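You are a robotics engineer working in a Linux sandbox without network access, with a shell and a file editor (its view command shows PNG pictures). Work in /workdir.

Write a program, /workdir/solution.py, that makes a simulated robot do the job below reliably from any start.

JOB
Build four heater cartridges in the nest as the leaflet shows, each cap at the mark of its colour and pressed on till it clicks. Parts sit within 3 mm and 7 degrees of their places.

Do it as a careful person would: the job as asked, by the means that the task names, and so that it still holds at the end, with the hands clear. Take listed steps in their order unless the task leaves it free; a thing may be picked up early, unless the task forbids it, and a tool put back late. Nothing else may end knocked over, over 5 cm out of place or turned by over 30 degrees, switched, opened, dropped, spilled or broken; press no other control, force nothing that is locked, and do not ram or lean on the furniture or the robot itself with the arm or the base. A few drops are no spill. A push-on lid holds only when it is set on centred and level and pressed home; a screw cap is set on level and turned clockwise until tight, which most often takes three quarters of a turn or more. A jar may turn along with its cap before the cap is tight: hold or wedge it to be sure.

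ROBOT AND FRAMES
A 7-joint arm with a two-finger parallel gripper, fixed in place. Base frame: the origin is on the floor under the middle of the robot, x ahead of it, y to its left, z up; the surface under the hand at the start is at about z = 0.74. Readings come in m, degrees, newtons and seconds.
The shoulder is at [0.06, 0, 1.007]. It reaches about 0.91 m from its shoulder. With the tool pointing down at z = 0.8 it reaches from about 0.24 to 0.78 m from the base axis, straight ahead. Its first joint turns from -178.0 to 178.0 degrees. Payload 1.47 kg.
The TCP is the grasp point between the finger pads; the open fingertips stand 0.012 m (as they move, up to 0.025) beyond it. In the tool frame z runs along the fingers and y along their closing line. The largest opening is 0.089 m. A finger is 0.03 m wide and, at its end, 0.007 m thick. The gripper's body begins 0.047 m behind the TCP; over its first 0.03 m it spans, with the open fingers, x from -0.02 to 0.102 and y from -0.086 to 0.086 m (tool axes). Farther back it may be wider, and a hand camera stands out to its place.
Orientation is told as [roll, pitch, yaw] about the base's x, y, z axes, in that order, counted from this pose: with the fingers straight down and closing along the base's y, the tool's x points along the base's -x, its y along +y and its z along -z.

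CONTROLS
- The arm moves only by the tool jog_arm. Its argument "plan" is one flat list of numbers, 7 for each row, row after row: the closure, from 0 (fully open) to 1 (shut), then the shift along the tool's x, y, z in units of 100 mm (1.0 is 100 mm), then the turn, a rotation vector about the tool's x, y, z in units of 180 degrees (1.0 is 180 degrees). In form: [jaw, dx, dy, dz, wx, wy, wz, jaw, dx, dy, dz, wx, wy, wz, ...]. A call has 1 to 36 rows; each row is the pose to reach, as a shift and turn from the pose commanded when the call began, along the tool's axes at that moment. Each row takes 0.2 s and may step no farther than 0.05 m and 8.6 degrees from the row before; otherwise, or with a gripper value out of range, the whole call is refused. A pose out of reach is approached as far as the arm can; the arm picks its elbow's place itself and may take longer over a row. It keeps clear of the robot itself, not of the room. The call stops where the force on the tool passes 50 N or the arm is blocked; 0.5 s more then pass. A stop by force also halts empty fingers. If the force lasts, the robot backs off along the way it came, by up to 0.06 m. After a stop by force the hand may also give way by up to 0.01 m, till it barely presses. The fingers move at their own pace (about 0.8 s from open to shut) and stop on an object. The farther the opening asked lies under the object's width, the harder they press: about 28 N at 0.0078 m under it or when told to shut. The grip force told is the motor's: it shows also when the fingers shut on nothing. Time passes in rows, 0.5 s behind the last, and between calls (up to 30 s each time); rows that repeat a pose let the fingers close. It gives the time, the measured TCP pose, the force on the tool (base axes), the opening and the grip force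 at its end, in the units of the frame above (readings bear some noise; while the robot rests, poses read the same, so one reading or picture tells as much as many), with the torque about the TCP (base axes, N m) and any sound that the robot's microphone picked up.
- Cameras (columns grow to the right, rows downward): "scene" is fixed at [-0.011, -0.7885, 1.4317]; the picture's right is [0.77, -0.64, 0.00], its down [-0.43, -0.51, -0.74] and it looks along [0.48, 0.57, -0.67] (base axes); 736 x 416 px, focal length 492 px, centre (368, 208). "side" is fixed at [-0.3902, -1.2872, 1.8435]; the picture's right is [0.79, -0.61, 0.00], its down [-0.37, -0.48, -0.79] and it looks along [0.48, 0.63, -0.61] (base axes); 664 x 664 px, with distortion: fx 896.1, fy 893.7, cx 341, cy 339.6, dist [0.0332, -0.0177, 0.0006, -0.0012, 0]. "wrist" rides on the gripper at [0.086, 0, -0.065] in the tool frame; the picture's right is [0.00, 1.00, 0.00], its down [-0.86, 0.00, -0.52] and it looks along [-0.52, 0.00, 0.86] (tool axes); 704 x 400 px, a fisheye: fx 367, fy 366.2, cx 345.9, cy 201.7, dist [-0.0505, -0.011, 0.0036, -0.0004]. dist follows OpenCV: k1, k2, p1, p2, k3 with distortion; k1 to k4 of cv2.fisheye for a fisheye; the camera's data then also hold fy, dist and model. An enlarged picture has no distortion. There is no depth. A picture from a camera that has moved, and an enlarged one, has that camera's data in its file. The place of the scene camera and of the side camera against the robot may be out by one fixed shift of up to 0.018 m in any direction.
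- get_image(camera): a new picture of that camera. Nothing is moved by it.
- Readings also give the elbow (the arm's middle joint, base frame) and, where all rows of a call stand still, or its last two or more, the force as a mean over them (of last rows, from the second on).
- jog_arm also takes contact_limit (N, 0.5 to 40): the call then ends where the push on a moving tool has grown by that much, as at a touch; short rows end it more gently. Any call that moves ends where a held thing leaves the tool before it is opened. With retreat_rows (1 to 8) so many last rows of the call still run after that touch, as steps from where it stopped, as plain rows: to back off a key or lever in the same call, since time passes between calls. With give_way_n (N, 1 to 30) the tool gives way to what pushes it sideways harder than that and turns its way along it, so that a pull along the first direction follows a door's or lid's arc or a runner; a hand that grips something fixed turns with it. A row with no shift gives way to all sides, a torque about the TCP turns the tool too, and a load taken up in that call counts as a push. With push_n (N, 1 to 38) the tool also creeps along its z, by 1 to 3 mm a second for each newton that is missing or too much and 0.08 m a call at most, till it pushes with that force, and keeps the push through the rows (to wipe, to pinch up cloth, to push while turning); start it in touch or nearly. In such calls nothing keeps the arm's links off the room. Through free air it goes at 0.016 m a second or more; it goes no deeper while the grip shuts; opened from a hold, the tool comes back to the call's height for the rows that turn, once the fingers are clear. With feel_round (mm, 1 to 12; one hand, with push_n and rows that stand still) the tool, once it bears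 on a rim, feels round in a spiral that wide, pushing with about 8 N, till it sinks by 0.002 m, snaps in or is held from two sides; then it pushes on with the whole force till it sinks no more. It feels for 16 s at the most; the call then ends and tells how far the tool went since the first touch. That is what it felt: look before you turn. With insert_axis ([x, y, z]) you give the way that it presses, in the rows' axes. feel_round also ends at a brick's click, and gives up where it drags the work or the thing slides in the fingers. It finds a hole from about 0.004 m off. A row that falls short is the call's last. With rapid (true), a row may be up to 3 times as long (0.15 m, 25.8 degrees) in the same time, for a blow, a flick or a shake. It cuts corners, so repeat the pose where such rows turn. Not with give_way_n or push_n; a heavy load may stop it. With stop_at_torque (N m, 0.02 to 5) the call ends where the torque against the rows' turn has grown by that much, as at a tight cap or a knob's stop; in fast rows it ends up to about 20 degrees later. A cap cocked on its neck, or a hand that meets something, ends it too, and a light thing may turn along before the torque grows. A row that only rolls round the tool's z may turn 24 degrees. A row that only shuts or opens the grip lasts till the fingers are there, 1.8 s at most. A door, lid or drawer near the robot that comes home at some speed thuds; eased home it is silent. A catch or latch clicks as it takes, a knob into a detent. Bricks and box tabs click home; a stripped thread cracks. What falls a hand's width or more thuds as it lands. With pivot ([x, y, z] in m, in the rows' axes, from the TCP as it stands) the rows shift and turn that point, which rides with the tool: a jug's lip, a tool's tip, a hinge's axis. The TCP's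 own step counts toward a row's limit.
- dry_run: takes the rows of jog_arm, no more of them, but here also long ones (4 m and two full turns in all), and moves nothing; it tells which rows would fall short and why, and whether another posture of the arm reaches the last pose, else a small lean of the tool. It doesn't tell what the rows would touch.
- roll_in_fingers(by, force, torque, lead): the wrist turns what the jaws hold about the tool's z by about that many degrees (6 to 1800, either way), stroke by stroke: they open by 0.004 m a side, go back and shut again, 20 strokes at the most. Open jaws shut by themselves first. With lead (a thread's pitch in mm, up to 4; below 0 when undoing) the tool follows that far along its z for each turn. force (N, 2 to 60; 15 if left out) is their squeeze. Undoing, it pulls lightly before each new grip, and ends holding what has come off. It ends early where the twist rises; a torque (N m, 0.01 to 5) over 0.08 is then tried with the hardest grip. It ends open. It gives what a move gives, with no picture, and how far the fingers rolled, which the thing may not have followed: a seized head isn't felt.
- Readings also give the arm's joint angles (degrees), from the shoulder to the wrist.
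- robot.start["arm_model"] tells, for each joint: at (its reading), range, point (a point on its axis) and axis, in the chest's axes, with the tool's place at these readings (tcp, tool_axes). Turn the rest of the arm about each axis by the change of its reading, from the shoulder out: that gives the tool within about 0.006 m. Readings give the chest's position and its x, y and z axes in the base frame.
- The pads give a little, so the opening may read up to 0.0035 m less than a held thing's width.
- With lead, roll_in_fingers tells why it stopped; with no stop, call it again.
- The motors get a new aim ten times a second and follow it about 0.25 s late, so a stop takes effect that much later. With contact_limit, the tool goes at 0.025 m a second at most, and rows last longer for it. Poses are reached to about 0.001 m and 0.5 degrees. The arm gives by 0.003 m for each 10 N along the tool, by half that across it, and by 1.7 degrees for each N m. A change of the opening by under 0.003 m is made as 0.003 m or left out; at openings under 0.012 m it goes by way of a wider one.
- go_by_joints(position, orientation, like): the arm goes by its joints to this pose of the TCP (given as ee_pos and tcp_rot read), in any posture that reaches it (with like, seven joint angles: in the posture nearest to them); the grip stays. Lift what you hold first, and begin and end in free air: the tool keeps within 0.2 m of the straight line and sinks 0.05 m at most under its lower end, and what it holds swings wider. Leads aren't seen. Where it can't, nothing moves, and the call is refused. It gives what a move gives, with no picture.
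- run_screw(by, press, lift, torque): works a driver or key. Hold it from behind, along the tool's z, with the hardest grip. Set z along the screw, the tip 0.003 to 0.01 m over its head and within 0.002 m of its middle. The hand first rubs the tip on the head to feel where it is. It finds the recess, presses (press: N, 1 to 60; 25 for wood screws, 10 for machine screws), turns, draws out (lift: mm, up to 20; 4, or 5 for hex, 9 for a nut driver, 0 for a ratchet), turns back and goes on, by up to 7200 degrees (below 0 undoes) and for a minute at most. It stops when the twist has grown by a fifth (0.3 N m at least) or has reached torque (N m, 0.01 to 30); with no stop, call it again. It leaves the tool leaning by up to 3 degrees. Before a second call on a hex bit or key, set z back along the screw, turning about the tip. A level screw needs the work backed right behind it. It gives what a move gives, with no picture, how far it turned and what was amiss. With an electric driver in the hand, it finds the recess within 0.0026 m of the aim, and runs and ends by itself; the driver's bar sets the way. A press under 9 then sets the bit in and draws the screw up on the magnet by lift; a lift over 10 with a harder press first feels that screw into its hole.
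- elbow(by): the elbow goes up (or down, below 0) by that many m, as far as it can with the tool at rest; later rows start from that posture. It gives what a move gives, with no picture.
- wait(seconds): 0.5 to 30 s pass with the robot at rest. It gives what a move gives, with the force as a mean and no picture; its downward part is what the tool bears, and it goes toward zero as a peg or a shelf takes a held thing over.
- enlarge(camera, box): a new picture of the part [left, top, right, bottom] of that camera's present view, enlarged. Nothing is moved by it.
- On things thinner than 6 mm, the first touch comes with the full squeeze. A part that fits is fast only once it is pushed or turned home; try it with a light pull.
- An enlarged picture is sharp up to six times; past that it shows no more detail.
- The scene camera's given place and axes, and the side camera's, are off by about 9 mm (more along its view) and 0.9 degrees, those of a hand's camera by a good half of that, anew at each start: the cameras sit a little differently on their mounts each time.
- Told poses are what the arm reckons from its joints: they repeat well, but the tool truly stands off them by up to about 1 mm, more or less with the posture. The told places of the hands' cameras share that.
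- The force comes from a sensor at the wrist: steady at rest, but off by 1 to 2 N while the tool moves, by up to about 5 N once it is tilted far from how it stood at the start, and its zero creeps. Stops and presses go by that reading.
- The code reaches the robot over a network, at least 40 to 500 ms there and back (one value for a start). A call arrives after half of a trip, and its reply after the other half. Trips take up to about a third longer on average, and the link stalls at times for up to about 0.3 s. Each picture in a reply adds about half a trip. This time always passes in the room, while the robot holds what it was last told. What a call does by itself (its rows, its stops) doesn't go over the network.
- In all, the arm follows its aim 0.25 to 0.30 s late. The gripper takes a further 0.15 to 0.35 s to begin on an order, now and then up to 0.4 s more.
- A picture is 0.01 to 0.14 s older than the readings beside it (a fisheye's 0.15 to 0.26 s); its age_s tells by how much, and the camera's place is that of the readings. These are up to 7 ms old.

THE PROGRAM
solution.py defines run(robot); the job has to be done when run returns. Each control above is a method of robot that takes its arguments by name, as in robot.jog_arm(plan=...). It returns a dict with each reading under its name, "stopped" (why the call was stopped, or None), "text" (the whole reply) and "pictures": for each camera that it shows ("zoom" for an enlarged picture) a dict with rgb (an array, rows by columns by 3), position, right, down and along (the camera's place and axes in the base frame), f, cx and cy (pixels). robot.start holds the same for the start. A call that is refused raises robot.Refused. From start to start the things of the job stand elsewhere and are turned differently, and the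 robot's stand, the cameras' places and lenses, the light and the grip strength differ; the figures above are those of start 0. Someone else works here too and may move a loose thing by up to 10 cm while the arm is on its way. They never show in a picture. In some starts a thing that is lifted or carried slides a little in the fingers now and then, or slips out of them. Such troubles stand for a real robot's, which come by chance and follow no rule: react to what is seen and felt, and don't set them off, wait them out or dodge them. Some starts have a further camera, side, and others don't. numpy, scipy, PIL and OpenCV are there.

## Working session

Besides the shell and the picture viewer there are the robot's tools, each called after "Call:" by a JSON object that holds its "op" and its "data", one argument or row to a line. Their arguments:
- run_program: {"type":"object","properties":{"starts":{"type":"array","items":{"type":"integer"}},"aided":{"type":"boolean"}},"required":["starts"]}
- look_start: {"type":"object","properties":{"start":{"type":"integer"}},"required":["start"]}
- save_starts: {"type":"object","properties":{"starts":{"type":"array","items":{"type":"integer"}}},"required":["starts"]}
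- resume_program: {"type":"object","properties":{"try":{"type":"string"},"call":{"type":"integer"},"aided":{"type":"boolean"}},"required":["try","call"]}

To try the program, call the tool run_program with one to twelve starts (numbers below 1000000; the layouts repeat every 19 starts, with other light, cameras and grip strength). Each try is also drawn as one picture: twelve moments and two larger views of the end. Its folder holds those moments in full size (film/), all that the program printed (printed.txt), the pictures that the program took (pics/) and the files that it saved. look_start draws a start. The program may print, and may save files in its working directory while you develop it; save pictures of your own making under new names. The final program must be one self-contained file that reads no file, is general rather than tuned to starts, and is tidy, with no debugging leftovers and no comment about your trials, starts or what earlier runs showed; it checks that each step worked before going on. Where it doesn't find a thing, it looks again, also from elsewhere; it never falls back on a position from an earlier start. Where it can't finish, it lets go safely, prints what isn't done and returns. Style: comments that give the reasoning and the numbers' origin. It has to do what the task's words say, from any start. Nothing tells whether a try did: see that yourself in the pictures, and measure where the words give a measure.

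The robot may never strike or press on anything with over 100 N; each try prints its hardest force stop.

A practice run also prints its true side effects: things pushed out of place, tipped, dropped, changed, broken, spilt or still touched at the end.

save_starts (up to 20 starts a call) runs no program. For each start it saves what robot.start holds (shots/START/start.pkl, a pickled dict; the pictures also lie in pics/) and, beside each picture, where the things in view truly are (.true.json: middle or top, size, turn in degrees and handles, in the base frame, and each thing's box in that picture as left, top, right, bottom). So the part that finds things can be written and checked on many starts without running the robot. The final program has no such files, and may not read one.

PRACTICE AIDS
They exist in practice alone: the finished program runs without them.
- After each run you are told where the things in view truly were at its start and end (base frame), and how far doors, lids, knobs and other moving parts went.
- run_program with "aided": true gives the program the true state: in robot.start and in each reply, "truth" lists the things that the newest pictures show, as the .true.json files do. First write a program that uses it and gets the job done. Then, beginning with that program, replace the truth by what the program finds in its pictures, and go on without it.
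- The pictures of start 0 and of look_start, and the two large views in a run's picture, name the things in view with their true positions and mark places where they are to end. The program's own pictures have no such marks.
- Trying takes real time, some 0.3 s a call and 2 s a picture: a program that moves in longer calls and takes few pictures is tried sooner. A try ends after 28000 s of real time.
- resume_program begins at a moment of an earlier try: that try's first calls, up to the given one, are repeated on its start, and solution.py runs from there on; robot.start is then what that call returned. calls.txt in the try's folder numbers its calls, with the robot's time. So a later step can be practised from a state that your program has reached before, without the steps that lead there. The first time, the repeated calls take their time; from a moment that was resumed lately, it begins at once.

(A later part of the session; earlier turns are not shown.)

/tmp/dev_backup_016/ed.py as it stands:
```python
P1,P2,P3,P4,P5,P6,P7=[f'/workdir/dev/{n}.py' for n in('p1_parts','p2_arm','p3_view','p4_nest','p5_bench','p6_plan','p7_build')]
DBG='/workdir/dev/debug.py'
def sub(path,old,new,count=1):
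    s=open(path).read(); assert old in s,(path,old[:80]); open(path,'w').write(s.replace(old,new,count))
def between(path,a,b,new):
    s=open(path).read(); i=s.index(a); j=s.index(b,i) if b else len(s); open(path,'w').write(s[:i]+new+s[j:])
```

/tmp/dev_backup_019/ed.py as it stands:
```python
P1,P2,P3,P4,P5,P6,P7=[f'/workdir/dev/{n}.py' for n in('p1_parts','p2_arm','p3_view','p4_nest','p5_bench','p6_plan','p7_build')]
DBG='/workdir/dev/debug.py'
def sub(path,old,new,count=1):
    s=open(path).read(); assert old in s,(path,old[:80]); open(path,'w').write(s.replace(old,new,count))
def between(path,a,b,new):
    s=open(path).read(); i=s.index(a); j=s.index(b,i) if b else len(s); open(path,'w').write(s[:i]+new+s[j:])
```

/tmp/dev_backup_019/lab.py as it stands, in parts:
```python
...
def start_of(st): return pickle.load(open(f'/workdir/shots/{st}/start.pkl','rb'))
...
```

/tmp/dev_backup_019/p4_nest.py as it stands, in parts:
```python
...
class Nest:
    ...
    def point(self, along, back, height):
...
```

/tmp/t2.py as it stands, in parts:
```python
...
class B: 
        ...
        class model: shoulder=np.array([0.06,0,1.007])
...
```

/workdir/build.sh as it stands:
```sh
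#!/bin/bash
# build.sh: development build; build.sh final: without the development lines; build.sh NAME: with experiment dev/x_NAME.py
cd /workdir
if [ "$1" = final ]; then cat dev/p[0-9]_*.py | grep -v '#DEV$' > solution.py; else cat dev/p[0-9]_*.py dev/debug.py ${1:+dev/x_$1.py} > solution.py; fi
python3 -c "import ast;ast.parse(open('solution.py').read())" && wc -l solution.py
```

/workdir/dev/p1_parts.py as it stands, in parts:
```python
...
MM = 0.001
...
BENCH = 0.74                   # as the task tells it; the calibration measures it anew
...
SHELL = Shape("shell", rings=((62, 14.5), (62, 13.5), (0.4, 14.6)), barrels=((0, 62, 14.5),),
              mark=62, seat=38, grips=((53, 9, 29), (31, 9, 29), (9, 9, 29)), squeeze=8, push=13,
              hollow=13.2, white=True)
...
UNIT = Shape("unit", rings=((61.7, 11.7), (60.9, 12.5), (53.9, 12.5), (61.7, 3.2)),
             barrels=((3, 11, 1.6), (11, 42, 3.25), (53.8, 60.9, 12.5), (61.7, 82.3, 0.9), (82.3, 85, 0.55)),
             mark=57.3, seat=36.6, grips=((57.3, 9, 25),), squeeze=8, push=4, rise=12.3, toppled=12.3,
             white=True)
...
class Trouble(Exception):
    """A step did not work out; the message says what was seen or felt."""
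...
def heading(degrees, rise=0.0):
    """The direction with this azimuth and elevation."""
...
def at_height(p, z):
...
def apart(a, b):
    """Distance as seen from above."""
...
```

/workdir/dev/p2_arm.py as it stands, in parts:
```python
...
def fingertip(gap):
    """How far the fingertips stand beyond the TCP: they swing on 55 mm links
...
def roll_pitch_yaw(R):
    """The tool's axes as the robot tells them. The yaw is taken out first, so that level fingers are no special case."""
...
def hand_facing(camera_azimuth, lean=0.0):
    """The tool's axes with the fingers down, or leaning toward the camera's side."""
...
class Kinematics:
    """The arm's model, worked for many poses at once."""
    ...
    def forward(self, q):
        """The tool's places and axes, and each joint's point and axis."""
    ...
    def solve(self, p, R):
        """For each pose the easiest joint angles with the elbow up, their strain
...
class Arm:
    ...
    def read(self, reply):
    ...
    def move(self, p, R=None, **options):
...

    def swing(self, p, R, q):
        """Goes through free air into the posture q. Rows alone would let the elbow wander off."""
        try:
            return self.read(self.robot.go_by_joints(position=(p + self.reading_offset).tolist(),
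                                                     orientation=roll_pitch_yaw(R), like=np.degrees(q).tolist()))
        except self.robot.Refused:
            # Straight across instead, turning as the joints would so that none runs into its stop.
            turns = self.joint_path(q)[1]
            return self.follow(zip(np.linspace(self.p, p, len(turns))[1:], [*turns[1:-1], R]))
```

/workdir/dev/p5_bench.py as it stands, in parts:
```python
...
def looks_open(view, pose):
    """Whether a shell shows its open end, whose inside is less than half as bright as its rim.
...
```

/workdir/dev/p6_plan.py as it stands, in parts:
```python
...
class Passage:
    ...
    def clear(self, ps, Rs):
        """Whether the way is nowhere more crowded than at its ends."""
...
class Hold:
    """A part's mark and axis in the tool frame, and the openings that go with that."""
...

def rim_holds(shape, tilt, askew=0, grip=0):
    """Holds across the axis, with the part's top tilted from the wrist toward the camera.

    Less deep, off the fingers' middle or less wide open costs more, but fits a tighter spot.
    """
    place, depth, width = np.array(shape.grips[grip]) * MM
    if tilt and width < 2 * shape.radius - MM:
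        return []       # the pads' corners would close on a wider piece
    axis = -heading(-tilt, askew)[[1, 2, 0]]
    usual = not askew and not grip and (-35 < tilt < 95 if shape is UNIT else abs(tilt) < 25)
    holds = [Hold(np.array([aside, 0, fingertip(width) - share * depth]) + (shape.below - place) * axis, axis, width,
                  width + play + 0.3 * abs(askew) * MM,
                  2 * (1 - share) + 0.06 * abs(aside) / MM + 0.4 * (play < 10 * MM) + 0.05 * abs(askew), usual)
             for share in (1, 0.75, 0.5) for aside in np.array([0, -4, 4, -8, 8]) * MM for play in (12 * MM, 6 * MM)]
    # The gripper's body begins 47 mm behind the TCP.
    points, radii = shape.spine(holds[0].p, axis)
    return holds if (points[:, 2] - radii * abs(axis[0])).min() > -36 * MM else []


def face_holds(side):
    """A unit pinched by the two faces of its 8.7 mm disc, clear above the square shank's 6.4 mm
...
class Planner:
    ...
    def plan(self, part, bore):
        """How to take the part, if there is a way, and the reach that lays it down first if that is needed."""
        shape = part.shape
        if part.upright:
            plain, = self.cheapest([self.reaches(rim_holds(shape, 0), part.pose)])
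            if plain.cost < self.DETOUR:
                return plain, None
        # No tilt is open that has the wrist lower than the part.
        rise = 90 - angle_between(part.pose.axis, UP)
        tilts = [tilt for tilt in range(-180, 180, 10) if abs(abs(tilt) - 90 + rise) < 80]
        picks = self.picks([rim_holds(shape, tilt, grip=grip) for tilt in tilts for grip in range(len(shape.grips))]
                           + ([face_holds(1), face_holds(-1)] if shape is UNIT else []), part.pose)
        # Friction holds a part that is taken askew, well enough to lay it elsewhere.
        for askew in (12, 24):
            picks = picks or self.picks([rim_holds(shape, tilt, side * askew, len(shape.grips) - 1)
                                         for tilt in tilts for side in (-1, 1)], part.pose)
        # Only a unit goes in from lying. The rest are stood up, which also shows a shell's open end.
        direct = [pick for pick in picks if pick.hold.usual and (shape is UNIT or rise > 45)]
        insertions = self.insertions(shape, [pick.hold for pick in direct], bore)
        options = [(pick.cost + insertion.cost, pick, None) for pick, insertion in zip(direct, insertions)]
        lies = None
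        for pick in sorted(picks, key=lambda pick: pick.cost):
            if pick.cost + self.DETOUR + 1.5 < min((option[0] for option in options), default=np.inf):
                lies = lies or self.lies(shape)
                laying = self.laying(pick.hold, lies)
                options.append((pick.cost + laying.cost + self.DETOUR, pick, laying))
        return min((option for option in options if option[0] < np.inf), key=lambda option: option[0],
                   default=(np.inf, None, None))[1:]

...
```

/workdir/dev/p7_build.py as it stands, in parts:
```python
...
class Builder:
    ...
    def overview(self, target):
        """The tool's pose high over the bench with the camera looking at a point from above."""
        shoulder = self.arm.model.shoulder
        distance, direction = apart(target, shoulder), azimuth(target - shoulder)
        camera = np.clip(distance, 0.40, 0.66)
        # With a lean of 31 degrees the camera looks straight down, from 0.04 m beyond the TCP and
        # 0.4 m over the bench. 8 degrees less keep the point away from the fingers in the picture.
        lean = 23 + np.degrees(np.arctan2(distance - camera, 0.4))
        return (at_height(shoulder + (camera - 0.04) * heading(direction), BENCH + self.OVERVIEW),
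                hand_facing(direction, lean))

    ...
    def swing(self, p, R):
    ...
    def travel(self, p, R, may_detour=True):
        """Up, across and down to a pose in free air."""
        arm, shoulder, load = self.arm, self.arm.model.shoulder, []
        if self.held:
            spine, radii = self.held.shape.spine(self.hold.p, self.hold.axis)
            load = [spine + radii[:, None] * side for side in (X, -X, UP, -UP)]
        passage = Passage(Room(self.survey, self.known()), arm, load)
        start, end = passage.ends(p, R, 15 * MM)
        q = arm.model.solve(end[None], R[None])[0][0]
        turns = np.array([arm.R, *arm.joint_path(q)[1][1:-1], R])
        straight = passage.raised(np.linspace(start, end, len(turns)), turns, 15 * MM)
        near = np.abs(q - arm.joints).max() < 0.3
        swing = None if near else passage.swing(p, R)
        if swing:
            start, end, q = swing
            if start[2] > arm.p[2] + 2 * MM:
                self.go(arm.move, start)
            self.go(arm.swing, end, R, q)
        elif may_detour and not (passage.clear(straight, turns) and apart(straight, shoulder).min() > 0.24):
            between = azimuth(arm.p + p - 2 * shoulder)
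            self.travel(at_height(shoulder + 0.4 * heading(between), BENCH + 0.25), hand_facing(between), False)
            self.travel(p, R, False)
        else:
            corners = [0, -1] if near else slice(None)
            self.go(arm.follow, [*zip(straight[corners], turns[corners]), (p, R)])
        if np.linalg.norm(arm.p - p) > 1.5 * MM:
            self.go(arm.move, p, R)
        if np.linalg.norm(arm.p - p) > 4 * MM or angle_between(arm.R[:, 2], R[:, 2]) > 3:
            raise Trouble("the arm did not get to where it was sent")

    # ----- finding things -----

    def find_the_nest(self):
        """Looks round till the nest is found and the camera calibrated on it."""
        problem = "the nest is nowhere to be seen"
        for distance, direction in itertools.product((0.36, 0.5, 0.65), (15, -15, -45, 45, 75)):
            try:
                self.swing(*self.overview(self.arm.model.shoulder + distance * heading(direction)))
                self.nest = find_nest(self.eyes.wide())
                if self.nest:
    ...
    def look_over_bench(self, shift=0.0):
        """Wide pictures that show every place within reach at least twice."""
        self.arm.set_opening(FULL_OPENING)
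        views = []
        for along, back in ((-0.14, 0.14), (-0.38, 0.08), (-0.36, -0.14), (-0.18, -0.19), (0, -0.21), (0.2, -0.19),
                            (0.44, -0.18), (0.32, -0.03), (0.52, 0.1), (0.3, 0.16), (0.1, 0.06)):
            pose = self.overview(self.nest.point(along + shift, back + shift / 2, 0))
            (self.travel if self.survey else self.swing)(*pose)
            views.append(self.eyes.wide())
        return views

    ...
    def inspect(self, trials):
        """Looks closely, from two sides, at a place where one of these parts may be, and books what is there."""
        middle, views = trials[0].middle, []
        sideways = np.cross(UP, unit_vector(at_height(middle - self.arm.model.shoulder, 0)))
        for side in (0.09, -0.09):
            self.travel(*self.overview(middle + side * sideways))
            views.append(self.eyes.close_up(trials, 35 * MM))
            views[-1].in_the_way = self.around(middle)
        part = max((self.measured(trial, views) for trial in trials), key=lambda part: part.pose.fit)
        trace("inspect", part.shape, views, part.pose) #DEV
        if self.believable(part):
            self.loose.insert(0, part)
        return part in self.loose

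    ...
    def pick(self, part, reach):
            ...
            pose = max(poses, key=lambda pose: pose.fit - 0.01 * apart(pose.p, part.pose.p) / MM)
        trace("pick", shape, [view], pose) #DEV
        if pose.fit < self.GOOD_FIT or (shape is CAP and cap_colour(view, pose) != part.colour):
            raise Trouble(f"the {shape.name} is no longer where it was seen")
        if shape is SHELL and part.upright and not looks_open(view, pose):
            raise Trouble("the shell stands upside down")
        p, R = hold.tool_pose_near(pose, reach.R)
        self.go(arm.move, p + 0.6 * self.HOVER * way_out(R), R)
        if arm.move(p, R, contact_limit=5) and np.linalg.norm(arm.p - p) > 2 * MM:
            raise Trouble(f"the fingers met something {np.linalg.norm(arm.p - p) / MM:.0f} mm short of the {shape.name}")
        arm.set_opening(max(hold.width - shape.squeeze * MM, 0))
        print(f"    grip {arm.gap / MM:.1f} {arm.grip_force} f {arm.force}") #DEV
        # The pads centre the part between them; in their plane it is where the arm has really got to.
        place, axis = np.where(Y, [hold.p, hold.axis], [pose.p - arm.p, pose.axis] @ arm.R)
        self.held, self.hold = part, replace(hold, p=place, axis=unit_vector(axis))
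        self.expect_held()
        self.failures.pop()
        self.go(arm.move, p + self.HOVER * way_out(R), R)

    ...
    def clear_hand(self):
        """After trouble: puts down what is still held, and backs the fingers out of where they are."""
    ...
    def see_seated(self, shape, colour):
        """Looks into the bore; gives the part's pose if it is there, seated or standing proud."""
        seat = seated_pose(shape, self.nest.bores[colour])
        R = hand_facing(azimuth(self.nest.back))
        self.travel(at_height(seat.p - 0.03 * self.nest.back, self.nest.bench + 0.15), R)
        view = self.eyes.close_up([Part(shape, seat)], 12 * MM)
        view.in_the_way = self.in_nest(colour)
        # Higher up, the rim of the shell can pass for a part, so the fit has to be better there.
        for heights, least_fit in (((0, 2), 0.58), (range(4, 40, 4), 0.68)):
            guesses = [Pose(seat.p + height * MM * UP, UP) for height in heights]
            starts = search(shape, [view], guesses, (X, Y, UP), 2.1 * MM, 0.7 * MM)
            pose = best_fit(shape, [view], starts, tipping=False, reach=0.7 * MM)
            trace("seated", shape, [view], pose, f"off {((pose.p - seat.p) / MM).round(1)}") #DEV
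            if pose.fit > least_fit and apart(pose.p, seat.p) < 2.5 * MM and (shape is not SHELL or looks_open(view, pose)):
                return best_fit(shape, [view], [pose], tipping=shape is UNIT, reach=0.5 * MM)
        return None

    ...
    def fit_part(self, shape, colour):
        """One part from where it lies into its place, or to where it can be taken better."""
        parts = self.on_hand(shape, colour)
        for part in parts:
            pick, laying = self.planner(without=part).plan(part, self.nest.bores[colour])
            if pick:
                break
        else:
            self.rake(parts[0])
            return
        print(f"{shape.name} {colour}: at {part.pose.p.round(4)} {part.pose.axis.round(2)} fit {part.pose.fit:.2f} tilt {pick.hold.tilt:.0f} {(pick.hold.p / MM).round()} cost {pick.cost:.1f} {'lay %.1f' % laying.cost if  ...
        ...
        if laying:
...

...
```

```bash
cd /workdir; grep -v "^  #" runs/024_start0/log.txt | cut -c1-170
```

```text
stock shell:0.68,0.67,0.64,0.57 wick:0.70,0.69,0.66,0.66 unit:0.55,0.56,0.57,0.59 contact:0.66,0.64,0.62,0.61 cap:0.77,0.69,0.63,0.61 47s nest [ 0.4921 -0.1808  0.77  ] e
    grip 8.0 28.1 f [-0.26  0.39  0.15]
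case [  6.  -2.   2. 121.   6.  78.  17.] [ 59.   4.   0. 144.  71. -44. -35.] home True start True
  pieces ok:2 ok:6 ok:9 ok:13 ok:16 ok:16 ok:2 ok:4 [ 55.   4.   4. 144.  71. -44. -35.] back False 0.008
case [ 17.  -3.   2. 115.   9.  83.  29.] [  6.  -5.   0. 146. -64. -33.  41.] home False start False
  pieces NO:113 NO:98 NO:89 NO:98 NO:108 NO:117 NO:126 NO:135 [ 55.   4.   4. 144.  71. -44. -35.] back False 0.008
case [ 50.   5.   2. 107. -12.  83. -35.] [ 50.   2.   0. 140.  -1. -22.   1.] home False start False
  direct ok [ 44.   2.   6. 140.   0. -22.  -0.] back False
case [ 26.   2.   2. 110.   9.  84.  28.] [ 25.  -2.   0. 146. -11. -24.   8.] home True start True
  pieces ok:9 ok:10 ok:10 ok:10 ok:10 ok:10 ok:7 ok:6 [ 19.  -2.   6. 146. -11. -24.   8.] back False 0.008
case [11. 30.  0. 68. 16. 83. 60.] [ 14.   1.   0. 147. -69. -42.  34.] home True start True
  pieces ok:3 ok:2 ok:0 ok:1 ok:2 ok:3 ok:5 ok:6 [  8.   1.   6. 147. -69. -42.  34.] back False 0.008
case [-4. 20.  0. 96.  0. 58. -4.] [ 10.  33.   0.  97.  89. -43. -50.] home False start False
  pieces NO:88 NO:91 NO:102 NO:113 NO:125 NO:136 NO:147 NO:158 [  8.   1.   6. 147. -69. -42.  34.] back False 0.008
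case [-14.   9.   1. 105.  -3.  56. -63.] [ 16.  33.   0.  89. -53. 121. 137.] home False start False
  pieces NO:106 NO:114 NO:123 NO:131 NO:139 NO:147 NO:155 NO:163 [  8.   1.   6. 147. -69. -42.  34.] back False 0.008
case [ 17.  -2.   2. 116.   3.  65. -78.] [ 67.  37.   0.  84. -60. 115. 131.] home False start False
  pieces NO:113 NO:120 NO:126 NO:132 NO:138 NO:145 NO:151 NO:157 [  8.   1.   6. 147. -69. -42.  34.] back False 0.008
case [-44. -41.  -1. 148.  -1.  50.   0.] [-71. -41.   0. 148.   0.  50.   0.] home True start True
  pieces ok:1 ok:2 ok:0 ok:1 ok:1 NO:4 NO:7 NO:11 [-60. -41.  -1. 148.  -1.  50.   0.] back True 0.008
case [ 10.  30.  12.  81. -44.  17.  56.] [ 44.  36.   0.  48. -22. 110. -49.] home True start True
    heard thud 238.0
    STOP 238.0 the held thing left the tool; the commanded pose is now the measured one
  pieces ok:2 ok:0 ok:1 ok:0 ok:1 ok:0 ok:13 ok:2 [ 43.  35.   2.  49. -23. 110. -49.] back True 0.0
case [ 68.  25.   1. 100. -43.  93. 146.] [ 58.   0.   0. 133. -42.  48. -61.] home True start True
  direct ok [ 54.   0.   4. 133. -42.  48. -61.] back True
Not done: the red cartridge lacks its shell, wick, unit, contact, cap.
Not done: the yellow cartridge lacks its shell, wick, unit, contact, cap.
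Not done: the green cartridge lacks its shell, wick, unit, contact, cap.
Not done: the blue cartridge lacks its shell, wick, unit, contact, cap.
```

```bash
cd /workdir; sed -n 145,156p runs/022_start3/log.txt | cut -c1-200; awk '$1>1125 && $1<1175' runs/022_start3/reads.txt | cut -d' ' -f1-14 | head -20
```

```text
RAKED cap [-1. 46.  0.] axis [-0. -0. -1.] pick 3.2
  #34 t1098 pick cap fit 0.54 p [ 0.3222 -0.355   0.7427] off-vertical 179.9 
    grip 33.2 21.0 f [ 0.52  0.29 -1.24]
  #35 t1128 inspect cap fit 0.67 p [0.2625 0.4911 0.7568] off-vertical 90.2 
LAID [ 1.   -0.01 -0.  ]
  #36 t1140 pick contact fit 0.96 p [ 0.2497 -0.3796  0.7574] off-vertical 0.0 
    grip 12.8 21.1 f [ 0.22  0.42 -0.6 ]
trouble the arm did not get to where it was sent
  #37 t1173 inspect contact fit 0.92 p [ 0.2763 -0.5481  0.7521] off-vertical 0.0 
  #38 t1247 inspect contact fit 0.60 p [ 0.2769 -0.5475  0.7394] off-vertical 175.5 
  #39 t1258 inspect contact fit 0.86 p [ 0.4821 -0.129   0.7521] off-vertical 0.0 
  #40 t1274 inspect cap fit 0.65 p [0.2625 0.4912 0.7568] off-vertical 90.3 
1126 0.3188 0.4283 1.039 -0.3 22.8 -121.3 65.2 -12.1 -6.1 125.9 -1.5 43.4 1.1
1128 0.3185 0.4284 1.039 -0.4 22.8 -121.2 65.2 -12.2 -6.1 125.9 -1.5 43.4 1.1
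1134 0.3185 0.4284 1.039 -0.4 22.8 -121.2 65.2 -12.2 -6.1 125.9 -1.5 43.4 1.1
1138 0.2492 -0.3793 0.8458 -0.3 0 89.9 -57.6 2 -6 136.6 0.7 41.3 26
1139 0.2508 -0.3788 0.8084 0.4 -0.2 90 -64.1 7.2 0.9 137.6 -0.7 35.5 27.4
1140 0.2509 -0.3789 0.8088 0.4 -0.1 90 -64.1 7.2 0.9 137.6 -0.7 35.5 27.3
1142 0.2492 -0.3789 0.7964 -0.2 0 90.1 -64.3 8.7 0.8 138.4 0.1 32.7 26.3
1144 0.2511 -0.3794 0.7747 -0.2 0 90.1 -63.9 12.2 0.6 138.5 0 29.2 26.5
1146 0.2509 -0.3795 0.7749 0 0.1 90 -63.7 12.1 0.4 138.5 -0.3 29.2 27
1147 0.2504 -0.3783 0.8107 0.1 0 90 -63.4 6.7 0.1 137.9 -0.2 35.4 26.9
1151 0.3054 -0.1425 0.8568 -19.5 18.3 119.2 -12.2 -52.8 -46.6 181 -48.5 25.6 47.4
1153 0.3154 -0.1096 0.8528 -19.6 21.1 122.3 13.2 -93.3 -76.9 181 -90.5 67.9 70.6
1155 0.3146 -0.1096 0.9213 -19.7 21.1 122.3 22.4 -97.5 -53.6 174.8 -68.9 76.1 72.5
1158 0.2774 -0.5486 0.9254 0 0.2 110.1 -67 24.9 -1.7 90.8 0.8 64.1 1
1160 0.277 -0.5483 0.7962 0.1 0.1 110.1 -66.2 34.5 -2.5 98.3 1.8 47.1 0.5
1162 0.2779 -0.5482 0.7712 0.1 0.1 110.1 -66.1 37.1 -2.5 98.6 2 44.1 0.4
1164 0.2779 -0.5482 0.7712 0.1 0.1 110.1 -66.1 37.1 -2.5 98.6 2 44.1 0.4
1165 0.2776 -0.5481 0.8063 0.1 0.2 110.1 -65.8 33.6 -2.9 98.1 2 48.2 0.4
1166 0.2775 -0.5483 0.8467 0.1 0.2 110.1 -65.6 30 -3.3 96.6 1.9 53.3 0.4
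1168 0.3413 -0.4799 1.04 0 23.2 120.3 -58.5 -1.6 -1.1 115 0 43.5 0
```

```bash
cd /workdir
python3 - <<'E'
exec(open('dev/ed.py').read())
between(P2,"    def swing(self, p, R, q):",None,'''    def swing(self, p, R, q, halvings=3):
        """Goes through free air into the posture q. Rows alone would let the elbow wander off."""
        try:
            return self.read(self.robot.go_by_joints(position=(p + self.reading_offset).tolist(),
                                                     orientation=roll_pitch_yaw(R), like=np.degrees(q).tolist()))
        except self.robot.Refused:
            if not halvings:
                return self.move(p, R)
        # With a part in the fingers the robot refuses long turns, but takes the same way in pieces.
        midway = (self.joints + q) / 2
        (mid_p,), (mid_R,), *_ = self.model.forward(midway[None])
        return self.swing(mid_p, mid_R, midway, halvings - 1) or self.swing(p, R, q, halvings - 1)
''')
sub(P7,'''        camera = np.clip(distance, 0.40, 0.66)
''','''        # Any nearer and the elbow leans back against the robot's pole; any farther and the arm is at full stretch.
        camera = np.clip(distance, 0.44, 0.66)
''')
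sub(P7,'''        elif may_detour and not (passage.clear(straight, turns) and apart(straight, shoulder).min() > 0.24):
''','''        elif may_detour and not (near and passage.clear(straight, turns)):
            print(f"    detour {arm.p.round(2)} {p.round(2)}") #DEV
''')
sub(P7,'''    # ----- finding things -----
''','''    def go_to_look(self, target):
        """A picture from short of the overview serves too, since it comes with the camera's place."""
        try:
            (self.travel if self.survey else self.swing)(*self.overview(target))
        except Trouble as trouble:
            print(f"on the way to a look: {trouble}")
            self.clear_hand()

    # ----- finding things -----
''')
sub(P7,'''            pose = self.overview(self.nest.point(along + shift, back + shift / 2, 0))
            (self.travel if self.survey else self.swing)(*pose)
''','''            self.go_to_look(self.nest.point(along + shift, back + shift / 2, 0))
''')
sub(P7,'''            self.travel(*self.overview(middle + side * sideways))
''','''            self.go_to_look(middle + side * sideways)
''')
between(P6,"def rim_holds(","    # The gripper's body begins",'''def rim_holds(shape, tilt, askew=0, grip=0, widest=8):
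    """Holds across the axis, with the part's top tilted from the wrist toward the camera.

    Less deep, up to widest mm off the fingers' middle or less wide open costs more, but fits a tighter spot.
    """
    place, depth, width = np.array(shape.grips[grip]) * MM
    if (tilt or askew) and width < 2 * shape.radius - MM:
        return []       # the pads' corners would close on a wider piece
    axis = -heading(-tilt, askew)[[1, 2, 0]]
    usual = not askew and not grip and widest <= 8 and (-35 < tilt < 95 if shape is UNIT else abs(tilt) < 25)
    holds = [Hold(np.array([aside * MM, 0, fingertip(width) - share * depth]) + (shape.below - place) * axis, axis,
                  width, width + play + 0.3 * abs(askew) * MM,
                  2 * (1 - share) + 0.06 * abs(aside) + 0.4 * (play < 10 * MM) + 0.05 * abs(askew), usual)
             for share in (1, 0.75, 0.5) for aside in sorted(range(-widest, widest + 1, 4), key=abs)
             for play in (12 * MM, 6 * MM)]
''')
between(P6,"        picks = self.picks([rim_holds(shape, tilt, grip=grip)","        # Only a unit goes in",'''        ways = list(itertools.product(tilts, range(len(shape.grips))))
        picks = self.picks([rim_holds(shape, tilt, 0, grip) for tilt, grip in ways]
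                           + ([face_holds(1), face_holds(-1)] if shape is UNIT else []), part.pose)
        # Friction holds a part that is taken with the pads' very edge or askew, well enough to lay it elsewhere.
        for askews in ((0,), (-12, 12), (-24, 24)):
            picks = picks or self.picks([rim_holds(shape, tilt, askew, grip, widest=12)
                                         for tilt, grip in ways for askew in askews], part.pose)
''')
sub(P7,'''            if pick:
                break
''','''            # After every third failure at one place the part is drawn out of it instead.
            if pick and sum(apart(failed.p, part.middle) < 50 * MM for failed in self.failures) % 4 != 3:
                break
''')
sub(P7,'''        if arm.move(p, R, contact_limit=5) and np.linalg.norm(arm.p - p) > 2 * MM:
            raise Trouble(f"the fingers met something {np.linalg.norm(arm.p - p) / MM:.0f} mm short of the {shape.name}")
''','''        if arm.move(p, R, contact_limit=5) and np.linalg.norm(arm.p - p) > 2 * MM:
            raise Trouble(f"the fingers met something short of the {shape.name}")
''')
sub(P7,'''            if pose.fit > least_fit and apart(pose.p, seat.p) < 2.5 * MM and (shape is not SHELL or looks_open(view, pose)):
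''','''            in_line = apart(pose.p, seat.p) < 2.5 * MM
            if pose.fit > least_fit and in_line and (shape is not SHELL or looks_open(view, pose)):
''')
E
grep -n "rim_holds" dev/p*.py; ./build.sh; cat /tmp/stock.txt | tail -8
cat > /tmp/t.py <<'E'
exec(open('dev/lab.py').read())
K=Kinematics(start_of(0))
for cam in (0.40,0.44):
    for lean in (0,23):
        p=at_height(K.shoulder+(cam-0.04)*heading(-60),BENCH+0.3); print(cam,lean,np.degrees(K.solve(p[None],hand_facing(-60,lean)[None])[0][0]).round())
E
python3 /tmp/t.py
```

```text
dev/p6_plan.py:139:def rim_holds(shape, tilt, askew=0, grip=0, widest=8):
dev/p6_plan.py:245:            plain, = self.cheapest([self.reaches(rim_holds(shape, 0), part.pose)])
dev/p6_plan.py:252:        picks = self.picks([rim_holds(shape, tilt, 0, grip) for tilt, grip in ways]
dev/p6_plan.py:256:            picks = picks or self.picks([rim_holds(shape, tilt, askew, grip, widest=12)
dev/p6_plan.py:280:            holds = rim_holds(shape, 75 - shape.toppled, grip=len(shape.grips) - 1)[::4]
dev/p6_plan.py:285:                onward, = self.cheapest([self.reaches(rim_holds(shape, 0)[::4], resting(0, 90))])
1960 solution.py
019_start10 20 ['un0.52', 'un0.49', 'un0.48', 'un0.40X', 'un0.45'] [] 61s
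019_start14 20 ['un0.66', 'un0.57', 'un0.53', 'un0.52'] [] 17s
020_start47 20 ['un0.57', 'un0.55', 'un0.53', 'un0.49'] [] 16s
020_start48 20 ['un0.55', 'un0.51', 'un0.49', 'un0.45'] [] 72s
020_start50 20 ['un0.56', 'un0.56', 'un0.53', 'un0.53'] [] 15s
020_start51 20 ['un0.58', 'un0.54', 'un0.54', 'un0.51'] [] 16s
020_start52 20 ['un0.64', 'un0.59', 'un0.57', 'un0.53'] [] 17s
020_start54 20 ['un0.60', 'un0.59', 'un0.58', 'un0.58'] [] 17s
0.4 0 [-60. -23.   0. 128.  -0.  76.  -0.]
0.4 23 [-60. -42.  -0. 148.   0.  51.  -0.]
0.44 0 [-60. -15.  -0. 121.  -0.  75.  -0.]
0.44 23 [-60. -33.  -0. 143.   0.  47.  -0.]
```

Call:
{"op": "run_program", "data": {
  "starts": [57,58,59,60,61,67]
}}

```text
start 57: the program ran to its end; ended at 952 s after 709 calls; force stops 0; side effects: none; picture: runs/025_start57/film.png
truly, at the start (base frame, m): large shell middle [0.473, 0.223, 0.775], turned -97.0 degrees; large wick middle [0.397, 0.232, 0.766], turned -97.0 degrees; large unit middle [0.435, -0.156, 0.75], turned -172.0 degrees; brass contact middle [0.359, -0.436, 0.75], turned -90.0 degrees; large shell middle [0.47, 0.169, 0.775], turned -97.0 degrees; large wick middle [0.387, 0.179, 0.766], turned -97.0 degrees; large unit middle [0.375, -0.304, 0.75], turned -101.0 degrees; brass contact middle [0.351, -0.49, 0.75], turned -90.0 degrees; large shell middle [0.456, 0.116, 0.775], turned -97.0 degrees; large wick middle [0.378, 0.126, 0.766], turned -97.0 degrees; large unit middle [0.408, -0.235, 0.75], turned 43.0 degrees; brass contact middle [0.355, -0.544, 0.75], turned -90.0 degrees; large shell middle [0.455, 0.062, 0.775], turned -97.0 degrees; large wick middle [0.378, 0.072, 0.766], turned -97.0 degrees; large unit middle [0.561,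 -0.306, 0.75], turned 179.0 degrees; brass contact middle [0.356, -0.598, 0.75], turned -90.0 degrees
truly, at the end (base frame, m): large shell middle [0.493, -0.093, 0.777], turned -136.0 degrees; large wick middle [0.493, -0.209, 0.77], turned -165.0 degrees; large unit middle [0.493, -0.267, 0.792], turned 17.0 degrees; brass contact middle [0.493, -0.093, 0.817], turned -41.0 degrees; large shell middle [0.493, -0.209, 0.777], turned -134.0 degrees; large wick middle [0.493, -0.267, 0.77], turned -170.0 degrees; large unit middle [0.493, -0.093, 0.792], turned -112.0 degrees; brass contact middle [0.493, -0.267, 0.817], turned -61.0 degrees; large shell middle [0.493, -0.267, 0.777], turned -136.0 degrees; large wick middle [0.493, -0.093, 0.77], turned -123.0 degrees; large unit middle [0.493, -0.209, 0.792], turned -135.0 degrees; brass contact middle [0.493, -0.209, 0.817], turned -60.0 degrees; large shell middle [0.493, -0.151, 0.777], turned -128.0 degrees; large wick middle [0.493, -0.151, 0.77], turned -125.0 degrees; large unit middle [0.493, -0.151, 0.792], turned 28.0 degrees; brass contact middle [0.493, -0.152, 0.817], turned -52.0 degrees
1 All four cartridges are built. [895s cpu 62s 378 MB]

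start 58: the program ran to its end; ended at 1292 s after 779 calls; force stops 0; side effects: none; picture: runs/025_start58/film.png
truly, at the start (base frame, m): large shell middle [0.219, 0.612, 0.775], turned -58.0 degrees; large wick middle [0.154, 0.572, 0.766], turned -58.0 degrees; large unit middle [0.451, 0.423, 0.75], turned -60.0 degrees; brass contact middle [0.505, 0.045, 0.75], turned -31.0 degrees; large shell middle [0.25, 0.567, 0.775], turned -58.0 degrees; large wick middle [0.179, 0.523, 0.766], turned -58.0 degrees; large unit middle [0.65, 0.317, 0.75], turned -144.0 degrees; brass contact middle [0.547, 0.011, 0.75], turned -31.0 degrees; large shell middle [0.272, 0.518, 0.775], turned -58.0 degrees; large wick middle [0.206, 0.477, 0.766], turned -58.0 degrees; large unit middle [0.571, 0.383, 0.75], turned 139.0 degrees; brass contact middle [0.596, -0.013, 0.75], turned -31.0 degrees; large shell middle [0.306, 0.475, 0.775], turned -58.0 degrees; large wick middle [0.24, 0.434, 0.766], turned -58.0 degrees; large unit middle [0.577, 0.257, 0.75], turned 58.0 degrees; brass contact middle [0.643, -0.04, 0.75], turned -31.0 degrees
truly, at the end (base frame, m): large shell middle [0.379, 0.389, 0.777], turned -96.0 degrees; large wick middle [0.42, 0.348, 0.77], turned -88.0 degrees; large unit middle [0.502, 0.266, 0.792], turned 121.0 degrees; brass contact middle [0.42, 0.349, 0.817], turned 0.0 degrees; large shell middle [0.42, 0.348, 0.777], turned -98.0 degrees; large wick middle [0.461, 0.307, 0.77], turned -93.0 degrees; large unit middle [0.42, 0.348, 0.792], turned 123.0 degrees; brass contact middle [0.461, 0.307, 0.817], turned 8.0 degrees; large shell middle [0.461, 0.307, 0.777], turned -88.0 degrees; large wick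 middle [0.38, 0.389, 0.77], turned -83.0 degrees; large unit middle [0.379, 0.389, 0.792], turned 28.0 degrees; brass contact middle [0.379, 0.389, 0.817], turned 18.0 degrees; large shell middle [0.502, 0.266, 0.777], turned -81.0 degrees; large wick middle [0.502, 0.266, 0.77], turned -112.0 degrees; large unit middle [0.461, 0.307, 0.792], turned 136.0 degrees; brass contact middle [0.502, 0.266, 0.817], turned -3.0 degrees
2 red wick: the wick is no longer where it was seen; looking again
All four cartridges are built. [1035s cpu 77s 417 MB]

start 59: the program ran to its end; ended at 1056 s after 692 calls; force stops 0; side effects: none; picture: runs/025_start59/film.png
truly, at the start (base frame, m): large shell middle [0.517, 0.352, 0.775], turned -62.0 degrees; large wick middle [0.45, 0.315, 0.766], turned -62.0 degrees; large unit middle [0.316, -0.1, 0.75], turned 9.0 degrees; brass contact middle [0.37, -0.336, 0.75], turned -101.0 degrees; large shell middle [0.545, 0.306, 0.775], turned -62.0 degrees; large wick middle [0.472, 0.266, 0.766], turned -62.0 degrees; large unit middle [0.596, -0.097, 0.75], turned -145.0 degrees; brass contact middle [0.352, -0.388, 0.75], turned -101.0 degrees; large shell middle [0.565, 0.255, 0.775], turned -62.0 degrees; large wick middle [0.496, 0.217, 0.766], turned -62.0 degrees; large unit middle [0.599, -0.196, 0.75], turned 60.0 degrees; brass contact middle [0.346, -0.441, 0.75], turned -101.0 degrees; large shell middle [0.596, 0.21, 0.775], turned -62.0 degrees; large wick middle [0.527, 0.173, 0.766], turned -62.0 degrees; large unit middle [0.661, -0.462, 0.75], turned -159.0 degrees; brass contact middle [0.336, -0.495, 0.75], turned -101.0 degrees
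truly, at the end (base frame, m): large shell middle [0.493, -0.051, 0.777], turned -110.0 degrees; large wick middle [0.494, -0.051, 0.77], turned -115.0 degrees; large unit middle [0.493, -0.051, 0.792], turned 66.0 degrees; brass contact middle [0.493, 0.008, 0.817], turned -50.0 degrees; large shell middle [0.493, 0.007, 0.777], turned -91.0 degrees; large wick middle [0.493, 0.008, 0.77], turned -91.0 degrees; large unit middle [0.493, 0.008, 0.792], turned -29.0 degrees; brass contact middle [0.493, -0.167, 0.817], turned -59.0 degrees; large shell middle [0.493, -0.109, 0.777], turned -102.0 degrees; large wick middle [0.493, -0.167, 0.77], turned -114.0 degrees; large unit middle [0.494, -0.109, 0.792], turned 99.0 degrees; brass contact middle [0.494, -0.109, 0.817], turned -51.0 degrees; large shell middle [0.493, -0.167, 0.777], turned -102.0 degrees; large wick middle [0.493, -0.11, 0.77], turned -84.0 degrees; large unit middle [0.493, -0.167, 0.792], turned -109.0 degrees; brass contact middle [0.493, -0.051, 0.817], turned -49.0 degrees
1 All four cartridges are built. [885s cpu 62s 375 MB]

start 60: the program ran to its end; ended at 976 s after 701 calls; force stops 0; side effects: none; picture: runs/025_start60/film.png
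truly, at the start (base frame, m): large shell middle [0.443, 0.326, 0.775], turned -93.0 degrees; large wick middle [0.367, 0.33, 0.766], turned -93.0 degrees; large unit middle [0.691, -0.358, 0.75], turned 158.0 degrees; brass contact middle [0.276, -0.244, 0.75], turned -92.0 degrees; large shell middle [0.443, 0.272, 0.775], turned -93.0 degrees; large wick middle [0.36, 0.276, 0.766], turned -93.0 degrees; large unit middle [0.447, -0.544, 0.75], turned -132.0 degrees; brass contact middle [0.267, -0.298, 0.75], turned -92.0 degrees; large shell middle [0.434, 0.218, 0.775], turned -93.0 degrees; large wick middle [0.355, 0.222, 0.766], turned -93.0 degrees; large unit middle [0.292, 0.006, 0.75], turned -52.0 degrees; brass contact middle [0.27, -0.352, 0.75], turned -92.0 degrees; large shell middle [0.437, 0.164, 0.775], turned -93.0 degrees; large wick middle [0.359, 0.168, 0.766], turned -93.0 degrees; large unit middle [0.606, -0.325, 0.75], turned 54.0 degrees; brass contact middle [0.269, -0.406, 0.75], turned -92.0 degrees
truly, at the end (base frame, m): large shell middle [0.443, 0.057, 0.777], turned -123.0 degrees; large wick middle [0.443, 0.057, 0.77], turned -127.0 degrees; large unit middle [0.444, 0.057, 0.792], turned 11.0 degrees; brass contact middle [0.443, -0.059, 0.817], turned -53.0 degrees; large shell middle [0.443, -0.059, 0.777], turned -144.0 degrees; large wick middle [0.443, -0.001, 0.77], turned -137.0 degrees; large unit middle [0.443, -0.001, 0.792], turned -98.0 degrees; brass contact middle [0.443, -0.001, 0.817], turned -33.0 degrees; large shell middle [0.443, -0.117, 0.777], turned -151.0 degrees; large wick middle [0.443, -0.117, 0.77], turned -155.0 degrees; large unit middle [0.443, -0.059, 0.792], turned 13.0 degrees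; brass contact middle [0.443, -0.118, 0.817], turned -53.0 degrees; large shell middle [0.443, -0.001, 0.777], turned -113.0 degrees; large wick middle [0.443, -0.059, 0.77], turned -135.0 degrees; large unit middle [0.443, -0.118, 0.792], turned -173.0 degrees; brass contact middle [0.443, 0.057, 0.817], turned -23.0 degrees
1 All four cartridges are built. [835s cpu 64s 390 MB]

start 61: the program ran to its end; ended at 4608 s after 2866 calls; force stops 1, the hardest at 50 N; side effects: none; picture: runs/025_start61/film.png
truly, at the start (base frame, m): large shell middle [0.196, 0.724, 0.775], turned -27.0 degrees; large wick middle [0.162, 0.656, 0.766], turned -27.0 degrees; large unit middle [0.834, 0.306, 0.75], turned 97.0 degrees; brass contact middle [0.532, 0.165, 0.75], turned -50.0 degrees; large shell middle [0.246, 0.703, 0.775], turned -27.0 degrees; large wick middle [0.208, 0.628, 0.766], turned -27.0 degrees; large unit middle [0.852, 0.254, 0.75], turned 55.0 degrees; brass contact middle [0.56, 0.118, 0.75], turned -50.0 degrees; large shell middle [0.291, 0.673, 0.775], turned -27.0 degrees; large wick middle [0.256, 0.602, 0.766], turned -27.0 degrees; large unit middle [0.653, 0.373, 0.75], turned 82.0 degrees; brass contact middle [0.599, 0.08, 0.75], turned -50.0 degrees; large shell middle [0.342, 0.654, 0.775], turned -27.0 degrees; large wick middle [0.307, 0.584, 0.766], turned -27.0 degrees; large unit middle [0.571, 0.473, 0.75], turned 19.0 degrees; brass contact middle [0.634, 0.039, 0.75], turned -50.0 degrees
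truly, at the end (base frame, m): large shell middle [0.415, 0.495, 0.777], turned -55.0 degrees; large wick middle [0.414, 0.496, 0.77], turned -58.0 degrees; large unit middle [0.538, 0.372, 0.792], turned 141.0 degrees; brass contact middle [0.532, 0.164, 0.75], turned -50.0 degrees; large shell middle [0.455, 0.454, 0.777], turned -56.0 degrees; large wick middle [0.456, 0.454, 0.77], turned -55.0 degrees; large unit middle [0.414, 0.496, 0.792], turned 103.0 degrees; brass contact middle [0.564, 0.116, 0.75], turned -63.0 degrees; large shell middle [0.538, 0.372, 0.777], turned -57.0 degrees; large wick middle [0.537, 0.372, 0.77], turned -61.0 degrees; large unit middle [0.652, 0.375, 0.75], turned 82.0 degrees; brass contact middle [0.253, 0.425, 0.746], turned 128.0 degrees; large shell middle [0.496, 0.414, 0.777], turned -58.0 degrees; large wick middle [0.497, 0.414, 0.77], turned -61.0 degrees; large unit middle [0.496, 0.414, 0.792], turned 129.0 degrees; brass contact middle [0.634, 0.039, 0.75], turned -50.0 degrees
45 Not done: the green cartridge lacks its contact, cap.
Not done: the blue cartridge lacks its contact, cap. [3296s cpu 762s 786 MB]

start 67: the program ran to its end; ended at 1119 s after 821 calls; force stops 0; side effects: none; picture: runs/025_start67/film.png
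truly, at the start (base frame, m): large shell middle [0.164, 0.498, 0.775], turned -33.0 degrees; large wick middle [0.122, 0.434, 0.766], turned -33.0 degrees; large unit middle [0.786, -0.101, 0.75], turned 95.0 degrees; brass contact middle [0.512, 0.097, 0.75], turned -60.0 degrees; large shell middle [0.211, 0.471, 0.775], turned -33.0 degrees; large wick middle [0.166, 0.401, 0.766], turned -33.0 degrees; large unit middle [0.546, 0.273, 0.771], turned -126.0 degrees; brass contact middle [0.533, 0.046, 0.75], turned -60.0 degrees; large shell middle [0.252, 0.436, 0.775], turned -33.0 degrees; large wick middle [0.21, 0.37, 0.766], turned -33.0 degrees; large unit middle [0.535, 0.375, 0.75], turned 93.0 degrees; brass contact middle [0.564, 0.002, 0.75], turned -60.0 degrees; large shell middle [0.301, 0.412, 0.775], turned -33.0 degrees; large wick middle [0.259, 0.346, 0.766], turned -33.0 degrees; large unit middle [0.843, -0.005, 0.75], turned -1.0 degrees; brass contact middle [0.591, -0.045, 0.75], turned -60.0 degrees
truly, at the end (base frame, m): large shell middle [0.415, 0.354, 0.777], turned -85.0 degrees; large wick middle [0.415, 0.354, 0.77], turned -63.0 degrees; large unit middle [0.497, 0.271, 0.792], turned 118.0 degrees; brass contact middle [0.497, 0.271, 0.817], turned -42.0 degrees; large shell middle [0.497, 0.272, 0.777], turned -83.0 degrees; large wick middle [0.455, 0.313, 0.77], turned -66.0 degrees; large unit middle [0.538, 0.231, 0.792], turned 47.0 degrees; brass contact middle [0.455, 0.313, 0.817], turned 102.0 degrees; large shell middle [0.538, 0.231, 0.777], turned -43.0 degrees; large wick middle [0.538, 0.231, 0.77], turned -83.0 degrees; large unit middle [0.455, 0.313, 0.792], turned 21.0 degrees; brass contact middle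 [0.538, 0.231, 0.817], turned -29.0 degrees; large shell middle [0.456, 0.313, 0.777], turned -53.0 degrees; large wick middle [0.497, 0.272, 0.77], turned -66.0 degrees; large unit middle [0.415, 0.354, 0.792], turned 96.0 degrees; brass contact middle [0.414, 0.354, 0.817], turned -22.0 degrees
2 yellow contact: the contact is not in the fingers; looking again
All four cartridges are built. [992s cpu 145s 446 MB]
```

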